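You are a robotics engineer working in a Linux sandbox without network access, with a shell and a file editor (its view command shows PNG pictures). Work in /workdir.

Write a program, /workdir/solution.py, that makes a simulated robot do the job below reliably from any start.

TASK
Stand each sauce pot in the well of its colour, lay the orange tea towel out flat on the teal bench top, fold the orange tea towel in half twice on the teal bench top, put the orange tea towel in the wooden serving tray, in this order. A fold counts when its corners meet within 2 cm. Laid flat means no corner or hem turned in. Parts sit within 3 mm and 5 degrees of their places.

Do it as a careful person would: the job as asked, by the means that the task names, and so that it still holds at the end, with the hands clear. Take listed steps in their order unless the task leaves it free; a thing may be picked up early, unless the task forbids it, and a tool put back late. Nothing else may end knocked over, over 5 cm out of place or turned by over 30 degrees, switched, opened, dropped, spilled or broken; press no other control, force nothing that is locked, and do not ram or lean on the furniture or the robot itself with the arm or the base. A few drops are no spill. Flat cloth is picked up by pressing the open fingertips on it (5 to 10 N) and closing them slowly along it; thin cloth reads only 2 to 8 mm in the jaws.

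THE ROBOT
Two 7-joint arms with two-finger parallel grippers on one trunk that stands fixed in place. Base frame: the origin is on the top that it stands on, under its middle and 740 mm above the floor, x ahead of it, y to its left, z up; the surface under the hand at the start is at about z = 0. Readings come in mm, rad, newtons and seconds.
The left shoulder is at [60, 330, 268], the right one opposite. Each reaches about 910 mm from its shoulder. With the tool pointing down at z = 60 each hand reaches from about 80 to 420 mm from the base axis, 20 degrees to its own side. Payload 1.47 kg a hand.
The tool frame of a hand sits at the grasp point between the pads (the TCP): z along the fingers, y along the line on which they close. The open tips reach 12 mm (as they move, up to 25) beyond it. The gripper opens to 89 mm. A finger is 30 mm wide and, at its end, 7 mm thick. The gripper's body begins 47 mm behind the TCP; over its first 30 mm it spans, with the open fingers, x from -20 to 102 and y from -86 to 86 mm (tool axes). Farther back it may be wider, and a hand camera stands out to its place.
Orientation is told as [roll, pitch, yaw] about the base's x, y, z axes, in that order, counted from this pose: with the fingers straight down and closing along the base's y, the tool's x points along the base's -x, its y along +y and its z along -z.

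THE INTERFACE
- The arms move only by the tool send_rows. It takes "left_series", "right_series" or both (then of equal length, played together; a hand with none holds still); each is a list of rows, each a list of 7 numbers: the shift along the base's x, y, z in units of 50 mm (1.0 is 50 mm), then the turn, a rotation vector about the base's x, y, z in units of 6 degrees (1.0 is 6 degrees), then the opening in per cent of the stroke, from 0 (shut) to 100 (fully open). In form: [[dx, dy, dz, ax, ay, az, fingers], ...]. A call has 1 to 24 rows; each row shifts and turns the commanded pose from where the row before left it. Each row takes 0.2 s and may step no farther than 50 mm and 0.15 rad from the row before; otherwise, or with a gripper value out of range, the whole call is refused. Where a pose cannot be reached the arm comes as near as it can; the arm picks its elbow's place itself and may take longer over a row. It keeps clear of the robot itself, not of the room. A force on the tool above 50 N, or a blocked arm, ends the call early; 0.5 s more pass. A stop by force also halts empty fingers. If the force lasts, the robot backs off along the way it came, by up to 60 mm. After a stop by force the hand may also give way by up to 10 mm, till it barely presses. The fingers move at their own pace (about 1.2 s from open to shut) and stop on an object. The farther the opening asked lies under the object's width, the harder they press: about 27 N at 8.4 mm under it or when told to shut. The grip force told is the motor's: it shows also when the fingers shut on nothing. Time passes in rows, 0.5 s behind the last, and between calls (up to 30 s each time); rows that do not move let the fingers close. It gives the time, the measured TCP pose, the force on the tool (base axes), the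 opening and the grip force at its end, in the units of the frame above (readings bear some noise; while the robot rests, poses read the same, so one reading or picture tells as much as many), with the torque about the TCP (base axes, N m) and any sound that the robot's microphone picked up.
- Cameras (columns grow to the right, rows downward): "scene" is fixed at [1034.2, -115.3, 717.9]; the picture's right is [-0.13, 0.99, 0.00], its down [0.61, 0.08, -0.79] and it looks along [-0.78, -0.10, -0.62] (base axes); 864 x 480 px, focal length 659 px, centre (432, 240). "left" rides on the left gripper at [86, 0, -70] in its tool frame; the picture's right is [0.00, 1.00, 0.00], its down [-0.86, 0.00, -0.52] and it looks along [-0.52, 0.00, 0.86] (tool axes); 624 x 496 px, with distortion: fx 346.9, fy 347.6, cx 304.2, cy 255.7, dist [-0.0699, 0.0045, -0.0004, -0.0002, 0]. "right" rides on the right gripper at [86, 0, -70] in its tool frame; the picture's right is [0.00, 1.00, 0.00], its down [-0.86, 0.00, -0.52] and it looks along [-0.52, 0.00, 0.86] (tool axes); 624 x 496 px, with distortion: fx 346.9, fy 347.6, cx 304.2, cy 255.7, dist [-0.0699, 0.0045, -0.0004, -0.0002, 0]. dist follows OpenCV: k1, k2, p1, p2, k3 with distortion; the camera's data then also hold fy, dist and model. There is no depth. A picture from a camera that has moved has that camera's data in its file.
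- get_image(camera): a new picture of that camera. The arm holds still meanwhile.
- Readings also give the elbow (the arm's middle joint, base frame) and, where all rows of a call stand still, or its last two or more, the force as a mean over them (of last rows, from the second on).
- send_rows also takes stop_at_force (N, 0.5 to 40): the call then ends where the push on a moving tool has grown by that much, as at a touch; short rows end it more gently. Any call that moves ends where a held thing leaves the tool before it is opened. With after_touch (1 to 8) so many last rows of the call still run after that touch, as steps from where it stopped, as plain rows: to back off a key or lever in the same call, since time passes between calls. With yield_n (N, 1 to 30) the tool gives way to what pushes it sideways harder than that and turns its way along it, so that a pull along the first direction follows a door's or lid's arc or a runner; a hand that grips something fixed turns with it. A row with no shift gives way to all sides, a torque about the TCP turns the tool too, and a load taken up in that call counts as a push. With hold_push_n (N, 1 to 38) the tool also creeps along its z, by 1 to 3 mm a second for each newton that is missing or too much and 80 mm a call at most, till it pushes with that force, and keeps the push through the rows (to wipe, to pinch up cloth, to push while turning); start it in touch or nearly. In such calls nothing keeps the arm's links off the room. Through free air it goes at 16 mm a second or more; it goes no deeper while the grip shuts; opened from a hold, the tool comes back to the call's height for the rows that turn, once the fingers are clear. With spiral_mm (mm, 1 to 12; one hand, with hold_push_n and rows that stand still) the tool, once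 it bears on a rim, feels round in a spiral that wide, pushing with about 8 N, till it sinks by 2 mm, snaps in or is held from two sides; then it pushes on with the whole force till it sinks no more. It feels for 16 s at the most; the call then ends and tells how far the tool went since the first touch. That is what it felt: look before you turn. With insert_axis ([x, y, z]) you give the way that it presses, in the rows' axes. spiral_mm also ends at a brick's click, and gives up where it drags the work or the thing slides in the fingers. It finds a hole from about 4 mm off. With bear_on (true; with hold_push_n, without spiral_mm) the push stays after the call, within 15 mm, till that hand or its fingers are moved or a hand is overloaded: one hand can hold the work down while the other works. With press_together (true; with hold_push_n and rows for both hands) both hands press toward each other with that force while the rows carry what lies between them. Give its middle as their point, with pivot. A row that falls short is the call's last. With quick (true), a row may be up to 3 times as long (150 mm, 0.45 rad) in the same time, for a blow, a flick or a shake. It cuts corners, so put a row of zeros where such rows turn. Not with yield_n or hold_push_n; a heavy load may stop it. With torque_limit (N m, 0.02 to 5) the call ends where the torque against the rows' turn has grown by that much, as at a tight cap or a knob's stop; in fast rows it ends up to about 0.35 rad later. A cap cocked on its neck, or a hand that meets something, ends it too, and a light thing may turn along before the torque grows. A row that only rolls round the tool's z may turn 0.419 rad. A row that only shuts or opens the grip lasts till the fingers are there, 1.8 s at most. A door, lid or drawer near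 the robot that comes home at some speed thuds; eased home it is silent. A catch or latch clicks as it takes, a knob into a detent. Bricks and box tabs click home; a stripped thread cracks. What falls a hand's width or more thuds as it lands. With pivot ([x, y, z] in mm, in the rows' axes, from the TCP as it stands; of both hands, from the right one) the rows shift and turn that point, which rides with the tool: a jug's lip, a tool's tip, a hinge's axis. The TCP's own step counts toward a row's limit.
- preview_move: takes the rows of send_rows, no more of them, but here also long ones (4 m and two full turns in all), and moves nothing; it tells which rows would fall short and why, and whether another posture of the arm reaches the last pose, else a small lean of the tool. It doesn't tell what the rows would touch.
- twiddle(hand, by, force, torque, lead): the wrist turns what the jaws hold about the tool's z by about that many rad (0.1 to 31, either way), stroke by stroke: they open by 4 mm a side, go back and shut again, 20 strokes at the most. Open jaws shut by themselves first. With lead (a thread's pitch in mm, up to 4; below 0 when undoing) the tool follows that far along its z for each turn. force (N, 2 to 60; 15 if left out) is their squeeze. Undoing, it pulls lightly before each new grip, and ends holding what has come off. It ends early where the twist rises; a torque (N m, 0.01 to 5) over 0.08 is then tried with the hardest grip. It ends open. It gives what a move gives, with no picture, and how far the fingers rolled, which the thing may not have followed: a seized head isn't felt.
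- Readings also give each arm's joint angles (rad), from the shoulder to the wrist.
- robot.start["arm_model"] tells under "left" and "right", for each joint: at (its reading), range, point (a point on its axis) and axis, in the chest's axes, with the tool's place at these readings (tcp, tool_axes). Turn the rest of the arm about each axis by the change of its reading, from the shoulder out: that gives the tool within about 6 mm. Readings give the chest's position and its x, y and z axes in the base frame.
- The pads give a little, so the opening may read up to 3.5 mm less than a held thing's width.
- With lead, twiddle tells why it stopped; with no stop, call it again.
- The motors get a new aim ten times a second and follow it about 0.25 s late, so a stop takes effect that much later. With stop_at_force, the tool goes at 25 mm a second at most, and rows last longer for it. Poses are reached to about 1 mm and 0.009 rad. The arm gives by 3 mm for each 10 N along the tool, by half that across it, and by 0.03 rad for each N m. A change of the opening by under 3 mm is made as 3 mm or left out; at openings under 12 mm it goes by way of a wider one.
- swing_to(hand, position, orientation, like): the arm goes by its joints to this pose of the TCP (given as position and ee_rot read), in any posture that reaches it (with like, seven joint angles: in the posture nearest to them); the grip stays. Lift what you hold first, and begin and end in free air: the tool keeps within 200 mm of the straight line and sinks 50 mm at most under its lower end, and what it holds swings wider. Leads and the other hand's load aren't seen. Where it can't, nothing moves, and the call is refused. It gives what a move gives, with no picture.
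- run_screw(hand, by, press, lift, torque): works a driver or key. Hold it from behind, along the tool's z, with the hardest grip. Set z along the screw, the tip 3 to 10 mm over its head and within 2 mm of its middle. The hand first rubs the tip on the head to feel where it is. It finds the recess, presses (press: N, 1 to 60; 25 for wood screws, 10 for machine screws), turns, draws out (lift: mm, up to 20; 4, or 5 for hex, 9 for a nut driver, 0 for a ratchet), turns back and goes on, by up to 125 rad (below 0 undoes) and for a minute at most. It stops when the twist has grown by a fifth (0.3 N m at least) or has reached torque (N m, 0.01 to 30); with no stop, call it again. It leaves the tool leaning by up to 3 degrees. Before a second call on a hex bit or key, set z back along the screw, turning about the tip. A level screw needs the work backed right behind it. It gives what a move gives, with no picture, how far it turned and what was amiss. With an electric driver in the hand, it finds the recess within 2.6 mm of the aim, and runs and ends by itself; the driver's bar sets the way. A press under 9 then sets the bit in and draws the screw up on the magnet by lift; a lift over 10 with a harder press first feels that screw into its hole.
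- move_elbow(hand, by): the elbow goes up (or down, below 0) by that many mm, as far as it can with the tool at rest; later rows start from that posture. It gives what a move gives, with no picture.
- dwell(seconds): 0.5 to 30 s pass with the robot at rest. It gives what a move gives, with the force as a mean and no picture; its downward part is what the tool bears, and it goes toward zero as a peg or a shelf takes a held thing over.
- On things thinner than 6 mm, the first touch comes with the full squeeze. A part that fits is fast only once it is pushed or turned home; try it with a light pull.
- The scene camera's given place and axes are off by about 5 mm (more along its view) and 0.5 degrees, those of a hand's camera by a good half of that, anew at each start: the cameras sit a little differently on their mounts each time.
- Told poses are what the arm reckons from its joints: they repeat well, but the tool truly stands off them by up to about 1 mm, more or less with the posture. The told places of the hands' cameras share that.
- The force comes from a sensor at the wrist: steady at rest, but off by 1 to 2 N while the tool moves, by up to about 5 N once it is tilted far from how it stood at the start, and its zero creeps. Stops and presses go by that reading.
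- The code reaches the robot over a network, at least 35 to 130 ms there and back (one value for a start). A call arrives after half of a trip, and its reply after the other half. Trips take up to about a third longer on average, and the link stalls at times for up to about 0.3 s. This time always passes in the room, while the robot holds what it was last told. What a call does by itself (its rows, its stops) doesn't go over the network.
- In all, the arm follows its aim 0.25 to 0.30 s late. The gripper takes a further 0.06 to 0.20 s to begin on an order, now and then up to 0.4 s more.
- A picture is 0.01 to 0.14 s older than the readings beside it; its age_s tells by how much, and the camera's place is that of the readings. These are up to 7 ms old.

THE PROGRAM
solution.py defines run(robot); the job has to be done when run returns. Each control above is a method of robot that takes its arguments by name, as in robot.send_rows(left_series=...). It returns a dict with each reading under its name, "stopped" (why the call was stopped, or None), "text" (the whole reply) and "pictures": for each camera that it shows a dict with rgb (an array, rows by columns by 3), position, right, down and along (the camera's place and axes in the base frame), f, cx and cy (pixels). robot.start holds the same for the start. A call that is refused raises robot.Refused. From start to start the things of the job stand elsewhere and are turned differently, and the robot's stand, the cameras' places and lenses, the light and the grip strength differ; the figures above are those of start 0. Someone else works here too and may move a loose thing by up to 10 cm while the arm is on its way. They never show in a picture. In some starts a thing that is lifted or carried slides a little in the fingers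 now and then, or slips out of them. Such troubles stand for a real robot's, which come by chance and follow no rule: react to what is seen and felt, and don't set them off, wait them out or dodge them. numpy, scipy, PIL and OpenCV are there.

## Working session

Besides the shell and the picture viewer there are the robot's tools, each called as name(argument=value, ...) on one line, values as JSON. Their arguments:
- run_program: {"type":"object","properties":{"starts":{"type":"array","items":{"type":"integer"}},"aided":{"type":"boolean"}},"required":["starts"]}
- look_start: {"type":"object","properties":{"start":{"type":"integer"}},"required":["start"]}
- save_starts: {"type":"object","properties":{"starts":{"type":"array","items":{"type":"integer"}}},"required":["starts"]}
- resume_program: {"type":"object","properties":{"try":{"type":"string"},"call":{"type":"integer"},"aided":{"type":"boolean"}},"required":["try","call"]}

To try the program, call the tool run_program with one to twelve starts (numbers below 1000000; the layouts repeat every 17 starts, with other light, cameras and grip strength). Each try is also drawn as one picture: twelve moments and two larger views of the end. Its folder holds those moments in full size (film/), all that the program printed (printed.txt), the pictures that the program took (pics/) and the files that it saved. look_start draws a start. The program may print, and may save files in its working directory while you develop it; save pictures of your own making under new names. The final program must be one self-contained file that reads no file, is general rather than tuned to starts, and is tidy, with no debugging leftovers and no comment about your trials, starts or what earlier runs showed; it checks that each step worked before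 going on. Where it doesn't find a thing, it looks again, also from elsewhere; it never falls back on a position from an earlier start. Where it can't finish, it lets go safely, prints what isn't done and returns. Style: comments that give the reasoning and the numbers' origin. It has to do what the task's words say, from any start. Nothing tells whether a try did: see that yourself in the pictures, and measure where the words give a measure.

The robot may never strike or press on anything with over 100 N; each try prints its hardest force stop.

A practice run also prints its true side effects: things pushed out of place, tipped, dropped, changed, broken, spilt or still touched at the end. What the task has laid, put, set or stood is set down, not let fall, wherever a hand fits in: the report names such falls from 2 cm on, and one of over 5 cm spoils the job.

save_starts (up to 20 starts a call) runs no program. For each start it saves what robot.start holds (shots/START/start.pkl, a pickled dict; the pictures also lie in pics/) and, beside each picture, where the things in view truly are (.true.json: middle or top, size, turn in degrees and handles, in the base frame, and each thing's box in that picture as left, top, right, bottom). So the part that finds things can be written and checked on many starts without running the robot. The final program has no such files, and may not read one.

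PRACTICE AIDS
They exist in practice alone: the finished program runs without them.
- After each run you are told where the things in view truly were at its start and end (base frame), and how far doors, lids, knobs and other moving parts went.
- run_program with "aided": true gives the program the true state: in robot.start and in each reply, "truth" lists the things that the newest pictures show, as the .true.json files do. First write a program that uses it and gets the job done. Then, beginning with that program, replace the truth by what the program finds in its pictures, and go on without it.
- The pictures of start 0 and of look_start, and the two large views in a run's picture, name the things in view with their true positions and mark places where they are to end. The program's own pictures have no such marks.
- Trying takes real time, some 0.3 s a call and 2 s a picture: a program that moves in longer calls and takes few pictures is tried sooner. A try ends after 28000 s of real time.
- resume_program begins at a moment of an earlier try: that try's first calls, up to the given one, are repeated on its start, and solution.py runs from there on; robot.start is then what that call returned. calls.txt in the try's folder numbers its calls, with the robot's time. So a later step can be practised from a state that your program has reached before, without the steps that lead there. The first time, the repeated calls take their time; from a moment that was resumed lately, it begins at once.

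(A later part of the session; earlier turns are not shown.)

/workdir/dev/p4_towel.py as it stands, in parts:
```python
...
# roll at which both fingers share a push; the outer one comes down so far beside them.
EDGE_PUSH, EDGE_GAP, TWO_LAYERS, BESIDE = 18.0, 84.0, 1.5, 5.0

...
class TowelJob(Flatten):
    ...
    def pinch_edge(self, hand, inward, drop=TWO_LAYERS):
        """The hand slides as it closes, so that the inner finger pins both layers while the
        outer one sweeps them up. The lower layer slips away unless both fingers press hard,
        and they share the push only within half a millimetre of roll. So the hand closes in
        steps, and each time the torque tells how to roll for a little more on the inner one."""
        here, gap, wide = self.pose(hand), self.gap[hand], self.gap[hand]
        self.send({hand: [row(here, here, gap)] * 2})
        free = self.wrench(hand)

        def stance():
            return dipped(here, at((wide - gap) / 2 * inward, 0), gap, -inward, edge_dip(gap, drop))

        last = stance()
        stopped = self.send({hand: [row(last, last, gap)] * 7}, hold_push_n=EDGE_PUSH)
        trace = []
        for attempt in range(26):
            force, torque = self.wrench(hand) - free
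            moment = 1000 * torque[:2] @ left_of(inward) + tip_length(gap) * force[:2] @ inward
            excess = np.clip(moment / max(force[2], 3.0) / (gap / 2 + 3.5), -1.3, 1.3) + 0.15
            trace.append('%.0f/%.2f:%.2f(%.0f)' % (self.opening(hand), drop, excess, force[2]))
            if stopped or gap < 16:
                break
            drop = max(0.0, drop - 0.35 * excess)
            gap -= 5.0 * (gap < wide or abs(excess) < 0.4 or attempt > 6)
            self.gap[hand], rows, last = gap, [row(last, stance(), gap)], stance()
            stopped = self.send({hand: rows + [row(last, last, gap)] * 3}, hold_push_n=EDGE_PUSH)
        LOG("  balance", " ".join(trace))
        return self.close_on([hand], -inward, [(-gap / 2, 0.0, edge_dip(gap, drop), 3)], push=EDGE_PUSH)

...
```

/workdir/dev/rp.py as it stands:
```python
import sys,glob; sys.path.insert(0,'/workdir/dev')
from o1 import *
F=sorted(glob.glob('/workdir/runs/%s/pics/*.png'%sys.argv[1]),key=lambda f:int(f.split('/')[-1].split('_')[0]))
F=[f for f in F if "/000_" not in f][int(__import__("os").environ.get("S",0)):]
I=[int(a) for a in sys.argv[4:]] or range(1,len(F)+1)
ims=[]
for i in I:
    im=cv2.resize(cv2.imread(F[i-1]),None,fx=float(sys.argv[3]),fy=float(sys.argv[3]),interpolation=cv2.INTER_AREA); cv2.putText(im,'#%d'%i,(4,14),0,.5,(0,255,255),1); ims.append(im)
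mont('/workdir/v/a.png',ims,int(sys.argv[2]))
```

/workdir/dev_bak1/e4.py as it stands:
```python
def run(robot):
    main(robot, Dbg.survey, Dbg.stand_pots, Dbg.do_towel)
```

```bash
cd /workdir; cut -c1-260 runs/070_start35/log.txt | tail -n +2
```

```text
  pic #1 right t 510 (0.503 ([353,-247] 90.2 [402,150]) [396,141] [402,143] [1.48,3.47,1.26,3.44] 1) {15 [[414,-46,1],[415,-441,1],[419,-447,2],[418,-56,1]] 0.5}
FOLD ((1.97 right 180)) [354,-447] [352,-48] 510
   STOP 19 stopped in row 2 (right hand): the force on the tool passed its limit at 50 N (the readings are from after the
  balance 89/1.50:0.30(16) 83/1.39:0.67(18) 78/1.16:0.73(18) 73/0.90:0.83(19) 67/0.61:0.80(18) 62/0.33:0.86(17) 57/0.03:0.69(18) 52/0.00:0.47(14) 48/0.00:0.43(17) 41/0.00:0.74(18) 36/0.00:0.74(18) 31/0.00:0.60(16) 24/0.00:-0.86(3)
  pinch ((right [363,-377,2] 180 7.6)) 544
   OFF 21 right [357,-374,32] [362,-377,41] 180 [-0.34,-0.23]
  scene #3 23 {42 [[407,-60,1],[403,-157,9],[413,-160,11],[410,-69,2]] 0.25} (39.7 4.3)
  scene #4 28 {27 [[408,-59,1],[400,-73,12],[404,-47,3],[412,-65,2]] 0.26} (39.7 43.2)
  pat right 0 0
  scene #5 37 {26 [[408,-58,1],[401,-63,11],[406,-47,3],[412,-64,2]] 0.26} (39.7 88.8)
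fold True
  pic #6 right t 575 (0.251 ([345,-149] 91.6 [207,147]) [201,137] [206,145] [3.8,10.1,1.9,0.7] 1) {26 [[408,-58,1],[401,-63,11],[406,-47,3],[412,-64,2]] 0.26}
CARRY [345,-149,92] 33.3 left [551,71] 90 (34 34 42 42 42) 30 575
  slide left 182 [0.0,0.0] 30 30
   STOP 50 stopped in row 3 (left hand): the held thing left the tool; the commanded pose is now the measured one
  pic #8 left t 602 (0.223 ([465,73] 180 [183,145]) [181,136] [182,143] [2.9,0.96,2.4,4.85] 0.772) {25 [[565,6,-4],[561,6,7],[576,8,-5],[560,2,0]] 0.26}
  front 550
CARRY [477,73,0] 11.3 left [550,73] 90 (34 34 42 42 42) 2 602
  scene #10 60 {25 [[565,6,-4],[561,6,7],[576,8,-5],[560,2,0]] 0.26} (88.3 88.8)
  scene #11 62 {30 [[567,7,2],[560,7,12],[578,9,9],[561,3,1]] 0.26} (88.3 88.8)
  hems 4.3
  scene #12 64 {30 [[575,8,3],[564,7,19],[582,13,22],[569,4,2]] 0.25} (4.3 88.8)
  left #13 0 4.3 {87 [[551,27,55],[519,7,70],[548,24,70],[543,25,53]] 0.2}
  scene #14 68 {254 [[466,13,235],[432,5,232],[445,8,252],[462,13,226]] 0.07} (4.3 88.8)
  landing [-0.29,0.96] (([323,289,262] 25.9 [7.2,-3.5]) ([263,476,45] -18.6 [0.0,40.0])) 89.9
   swivel left 2.8 0.00917 0.662
  scene #15 72 {268 [[373,325,243],[389,306,234],[382,320,253],[374,327,231]] 0.07} (4.3 88.8)
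   swivel left 2.38 0.622 0.648
  scene #16 75 {49 [[320,502,21],[336,483,33],[326,503,38],[330,488,12]] 0.25} (4.3 88.8)
  scene #17 79 {48 [[325,504,7],[337,483,14],[329,503,11],[337,490,8]] 0.26} (24.3 88.8)
result True
  pic #18 left t 644 (0.217 ([271,394] 101 [199,169]) [179,96] [197,159] [6.7,1.6,5.1,2.1] 5.43) {48 [[325,504,7],[337,483,14],[329,503,11],[337,490,8]] 0.26}
C end #19 [[325,504,7],[337,483,14],[329,503,11],[337,490,8]] 48 spread 25.2 (88.8 88.8) 644
```

```bash
cd /workdir; S=1 python3 dev/rp.py 070_start35 4 0.7 3 4 5 6 12 15 16 17 18; grep STOP runs/070_start35/log.txt; sed -n 15,24p runs/070_start35/calls.txt
```

```text
   STOP 19 stopped in row 2 (right hand): the force on the tool passed its limit at 50 N (the readings are from after the
   STOP 50 stopped in row 3 (left hand): the held thing left the tool; the commanded pose is now the measured one
15 22.7 s preview_move
16 27.5 s send_rows
17 27.6 s preview_move
18 32.2 s send_rows
19 32.4 s get_image
20 34.0 s preview_move
21 36.9 s send_rows
22 37.0 s get_image
23 38.7 s preview_move
24 41.5 s send_rows
```

View /workdir/v/a.png

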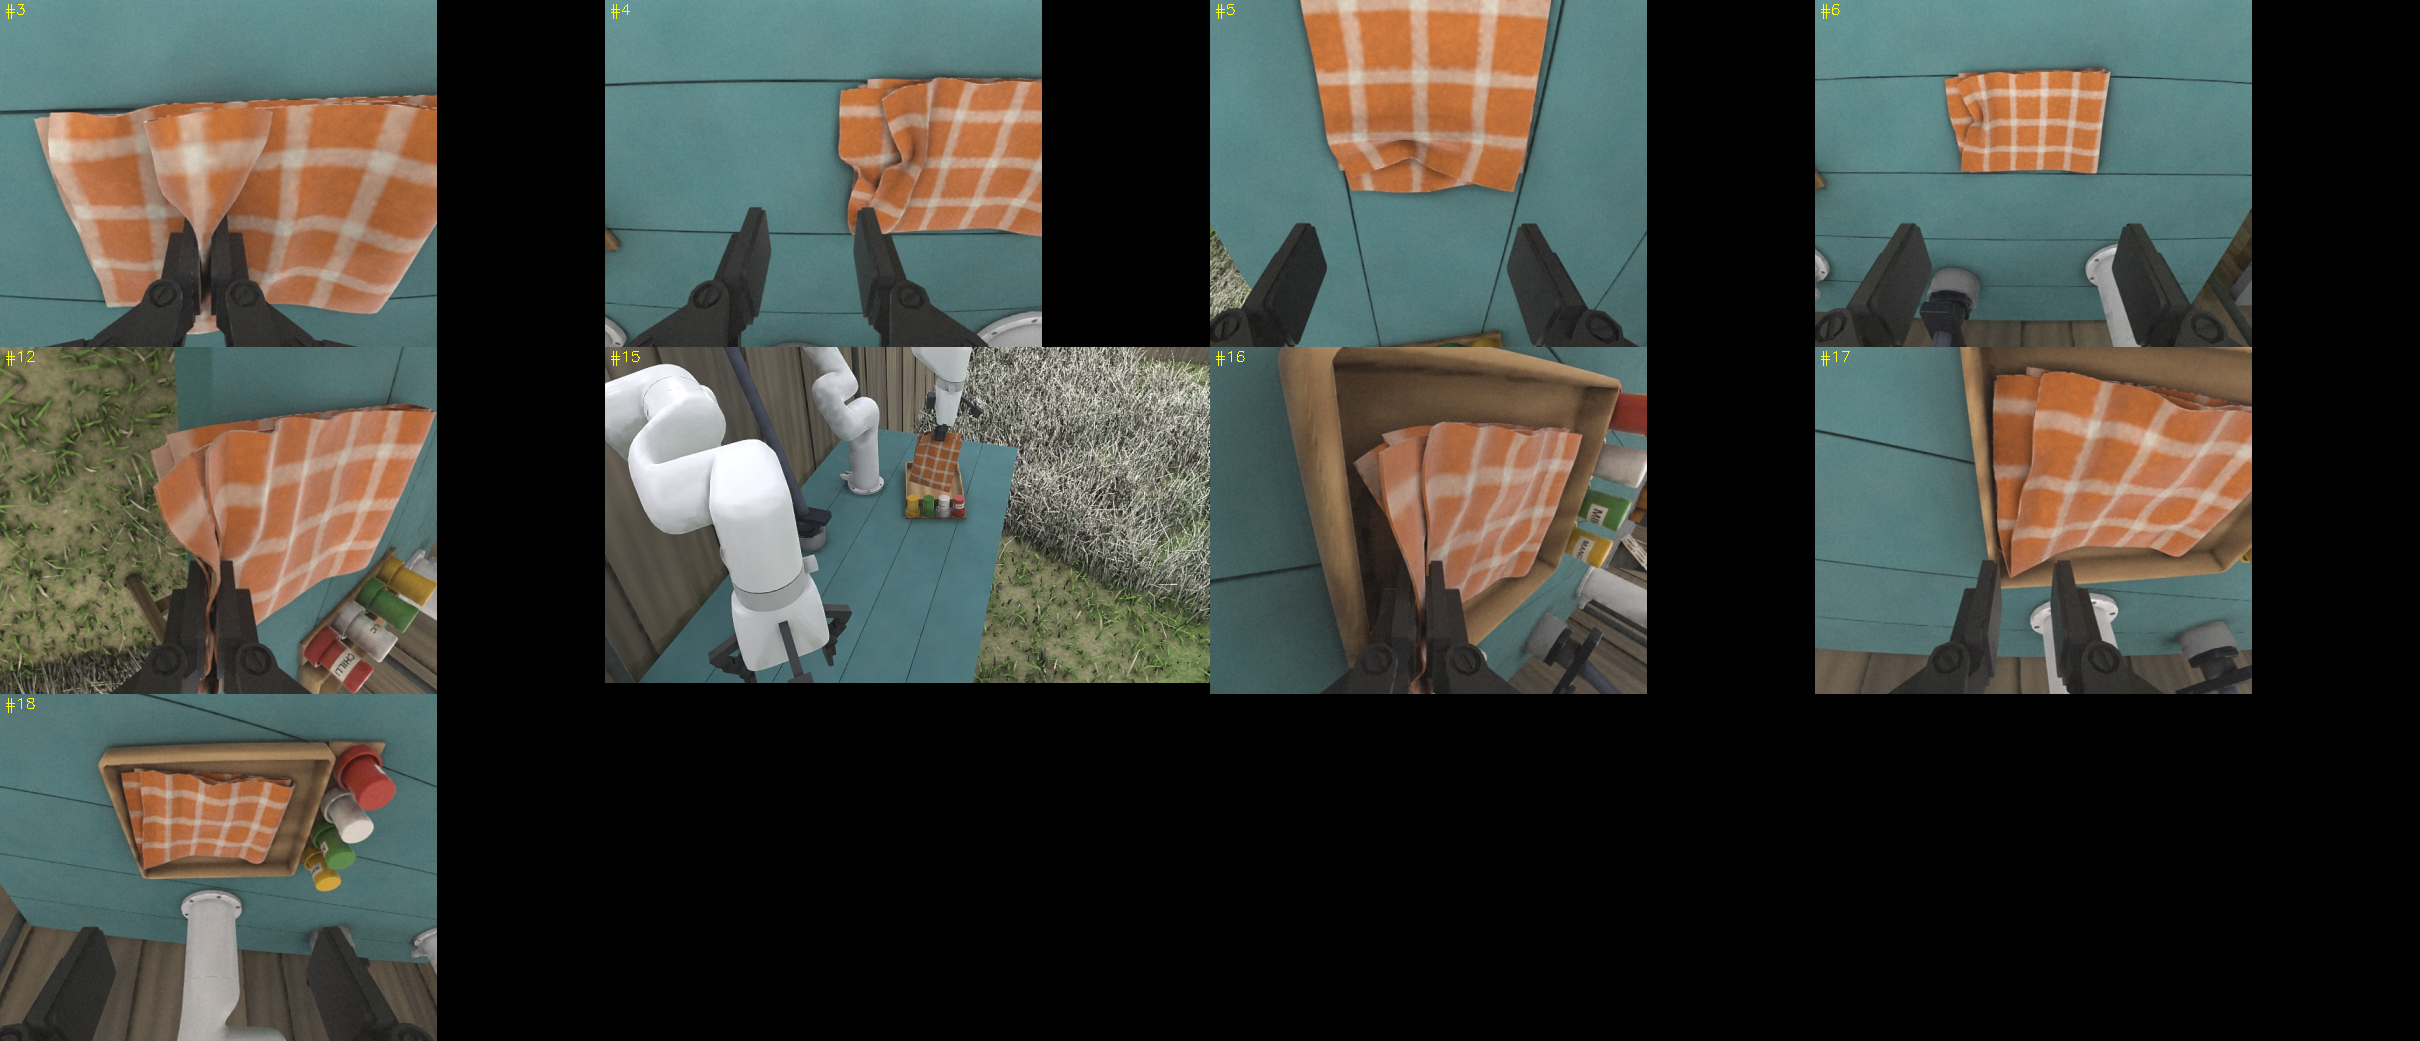

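```bash
cd /workdir; sed -i 's/^EDGE_PUSH, EDGE_GAP, TWO_LAYERS, BESIDE = 18.0, 84.0/EDGE_PUSH, EDGE_GAP, TWO_LAYERS, BESIDE = 18.0, 54.0/; s/for attempt in range(26):/for attempt in range(20):/' dev/p4_towel.py
cat > dev/f1.py <<'EOF'
import sys,glob,re,json,numpy as np
np.set_printoptions(precision=0,suppress=True,linewidth=200)
for d in sorted(sum((glob.glob('/workdir/runs/%s*'%a) for a in sys.argv[1:]),[])):
    try: L=open(d+'/log.txt').read().splitlines()
    except: continue
    last=None; S=[]
    for l in L:
        m=re.search(r'\{\d+ (\[\[.*?\]\])',l)
        if l.startswith('  pic') and m: last=np.array(json.loads(m.group(1)))
        if l.startswith('STATE'): S.append((int(l.split()[1]),last))
    for (a,P),(b,Q) in zip(S,S[1:]):
        if a==1 and b!=1:
            # pair corners across the short side
            k=min((1,2,3),key=lambda k:np.linalg.norm(P[k]-P[0])); o=[i for i in (1,2,3) if i!=k]; o.sort(key=lambda i:np.linalg.norm(P[i]-P[0]))
            e=[(0,k),tuple(o)]; e=[tuple(sorted(p,key=lambda i:P[i][0])) for p in e]; e.sort(key=lambda p:P[p[0]][1])
            u=(P[e[1][0]]+P[e[1][1]]-P[e[0][0]]-P[e[0][1]])[:2]; u=u/np.linalg.norm(u); R=np.array([[u[1],-u[0]],u])
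            print(d[-12:],b,'turn %.0f'%np.degrees(np.arctan2(u[0],u[1])),'flat',[R@(P[j]-P[i])[:2] for i,j in e],'strip',[Q[j]-Q[i] for i,j in e])
EOF
python3 dev/f1.py 02 03
```

```text
/031_start38 2 turn 0 flat [array([5., 5.]), array([3., 4.])] strip [array([  4,   5, -13]), array([3, 5, 2])]
/031_start41 2 turn 0 flat [array([-0., 15.]), array([4., 3.])] strip [array([20,  8, 23]), array([3, 2, 5])]
/031_start45 2 turn -0 flat [array([2., 4.]), array([2., 3.])] strip [array([ 7, -9,  8]), array([1, 3, 5])]
/033_start35 2 turn 1 flat [array([ 9., -8.]), array([  3., -10.])] strip [array([ -1,  20, -10]), array([ 4, -7,  0])]
/033_start37 -1 turn -0 flat [array([-0., -6.]), array([ 1., -0.])] strip [array([  25, -146,    1]), array([2, 0, 5])]
/033_start41 2 turn 1 flat [array([3., 9.]), array([2., 4.])] strip [array([ 16,   5, -26]), array([2, 5, 2])]
/033_start45 2 turn -5 flat [array([4., 9.]), array([12., -8.])] strip [array([11, -7, -4]), array([12, -8, -2])]
/033_start48 -1 turn 2 flat [array([18., -9.]), array([ 3., -8.])] strip [array([22, -9, -5]), array([ 3, -8,  4])]
```

```bash
cd /workdir/dev; wc -l -c p*.py dbg.py e4.py b.sh; cat b.sh; cat e4.py; cat dbg.py
```

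```text
   361  16312 p0_core.py
   264  13092 p1_see.py
   239  13579 p1t_see.py
   228  12166 p2_room.py
   513  26326 p3_pots.py
   952  53560 p4_towel.py
    16   1057 pl.py
    22   1556 pv.py
    29   1796 pv2.py
    63   3248 dbg.py
     2     89 e4.py
     1    208 b.sh
  2690 142989 total
cd /workdir; cat dev/p0_core.py dev/p1_see.py dev/p1t_see.py dev/p2_room.py dev/p3_pots.py dev/p4_towel.py dev/dbg.py "$@" > solution.py; python3 -c "import ast;ast.parse(open(\"solution.py\").read())"; date
def run(robot):
    main(robot, Dbg.survey, Dbg.calibrate, Dbg.stand_pots, Dbg.do_towel)

import time as _time, traceback as _tb
np.set_printoptions(precision=2, suppress=True, linewidth=200)
def _f(x):
    if isinstance(x, (float, np.floating)): return '%.3g' % x if abs(x) < 100 else '%.0f' % x
    if isinstance(x, np.ndarray):
        m = np.abs(x).max() if x.size else 0
        return str(np.round(x.astype(float), 2).tolist() if m < 5 else np.round(x.astype(float), 1).tolist() if m < 100 else np.round(x).astype(int).tolist()).replace(' ', '')
    if isinstance(x, (tuple, list)): return '(' + ' '.join(map(_f, x)) + ')'
    if isinstance(x, dict): return '{' + ' '.join(_f(np.array(v) if isinstance(v, list) else v) for v in x.values()) + '}'
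    return str(x)
def LOG(*a):
    with open('log.txt', 'a') as f: print(*map(_f, a), file=f)
def truth(a, name):
    r = [x for x in a.now.get('truth') or [] if name in x['name']]
    return r[0] if r else None
def TRUE(a, name):
    t = truth(a, {'red': 'chilli', 'white': 'garlic', 'green': 'mint', 'yellow': 'mango'}.get(name, name))
    return t and {k: v for k, v in t.items() if k in (('own_corners', 'lies_open', 'top_z') if name == 'towel' else ('centre', 'tilt'))}
def DEBUG_LOOK(a, cam='scene'):
    if a.aided: a.look(cam); LOG('  scene', '#%d' % a.pics, a.calls, TRUE(a, 'towel'), [a.opening(h) for h in HANDS])
def DEBUG_LIMIT(a):
    if a.now['time'] > T_LIMIT: raise GiveUp('time')
T_LIMIT = 950
class Dbg(TowelJob):
    calls = 0
    def note(self, reply):
        self.calls += 1
        if reply.get('stopped') and 'as was asked' not in reply['stopped']: LOG('   STOP', self.calls, reply['stopped'][:110])
        for h in HANDS:
            if reply.get(h + '_elbow', [0])[0] < -100: LOG('   ELBOW', self.calls, h, np.array(reply[h + '_elbow']))
        return super().note(reply)
    def reaches(self, paths):
        self.calls += 1
        series = self.rows(paths, step=400.0, row_turn=1.5)
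        try: text = self.robot.preview_move(**{h + "_series": r for h, r in series.items()})['text']
        except self.robot.Refused as e: text = 'short REFUSED ' + str(e)
        r = 'short' not in text
        if not r: LOG('   short', self.calls, [(h, p[-1].p, p[-1].yaw, p[-1].lean) for h, p in paths.items()], text[:260].replace('\n', ' '))
        return r
    pics = 0
    def look(self, camera):
        self.pics += 1
        return super().look(camera)
    def travel(self, hand, goal, *a, **k):
        r = super().travel(hand, goal, *a, **k)
        if not r: LOG('   no travel', self.calls, hand, self.pose(hand).p, goal.p, goal.yaw, goal.lean)
        return r
    def move(self, paths, step=48.0, **o):
        r = super().move(paths, step, **o)
        for h, p in paths.items():
            g = p if isinstance(p, Pose) else p[-1]
            if not r and self.off(h, g) > 8: LOG('   OFF', self.calls, h, self.pose(h).p, g.p, g.yaw, g.lean)
        return r
def main(robot, *steps):
    j = Dbg(robot); j.aided = bool(robot.start.get('truth'))
    try:
        for s in steps: s(j)
    except GiveUp as e: LOG('GIVEUP', e); print('GIVEUP', e)
    except Exception: LOG(_tb.format_exc()); print(_tb.format_exc()[-300:])
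    j.drop_all() if hasattr(j, 'lead') else None
    for h in HANDS: j.park(h)
    LOG('done', j.now['time'], _time.process_time())
```

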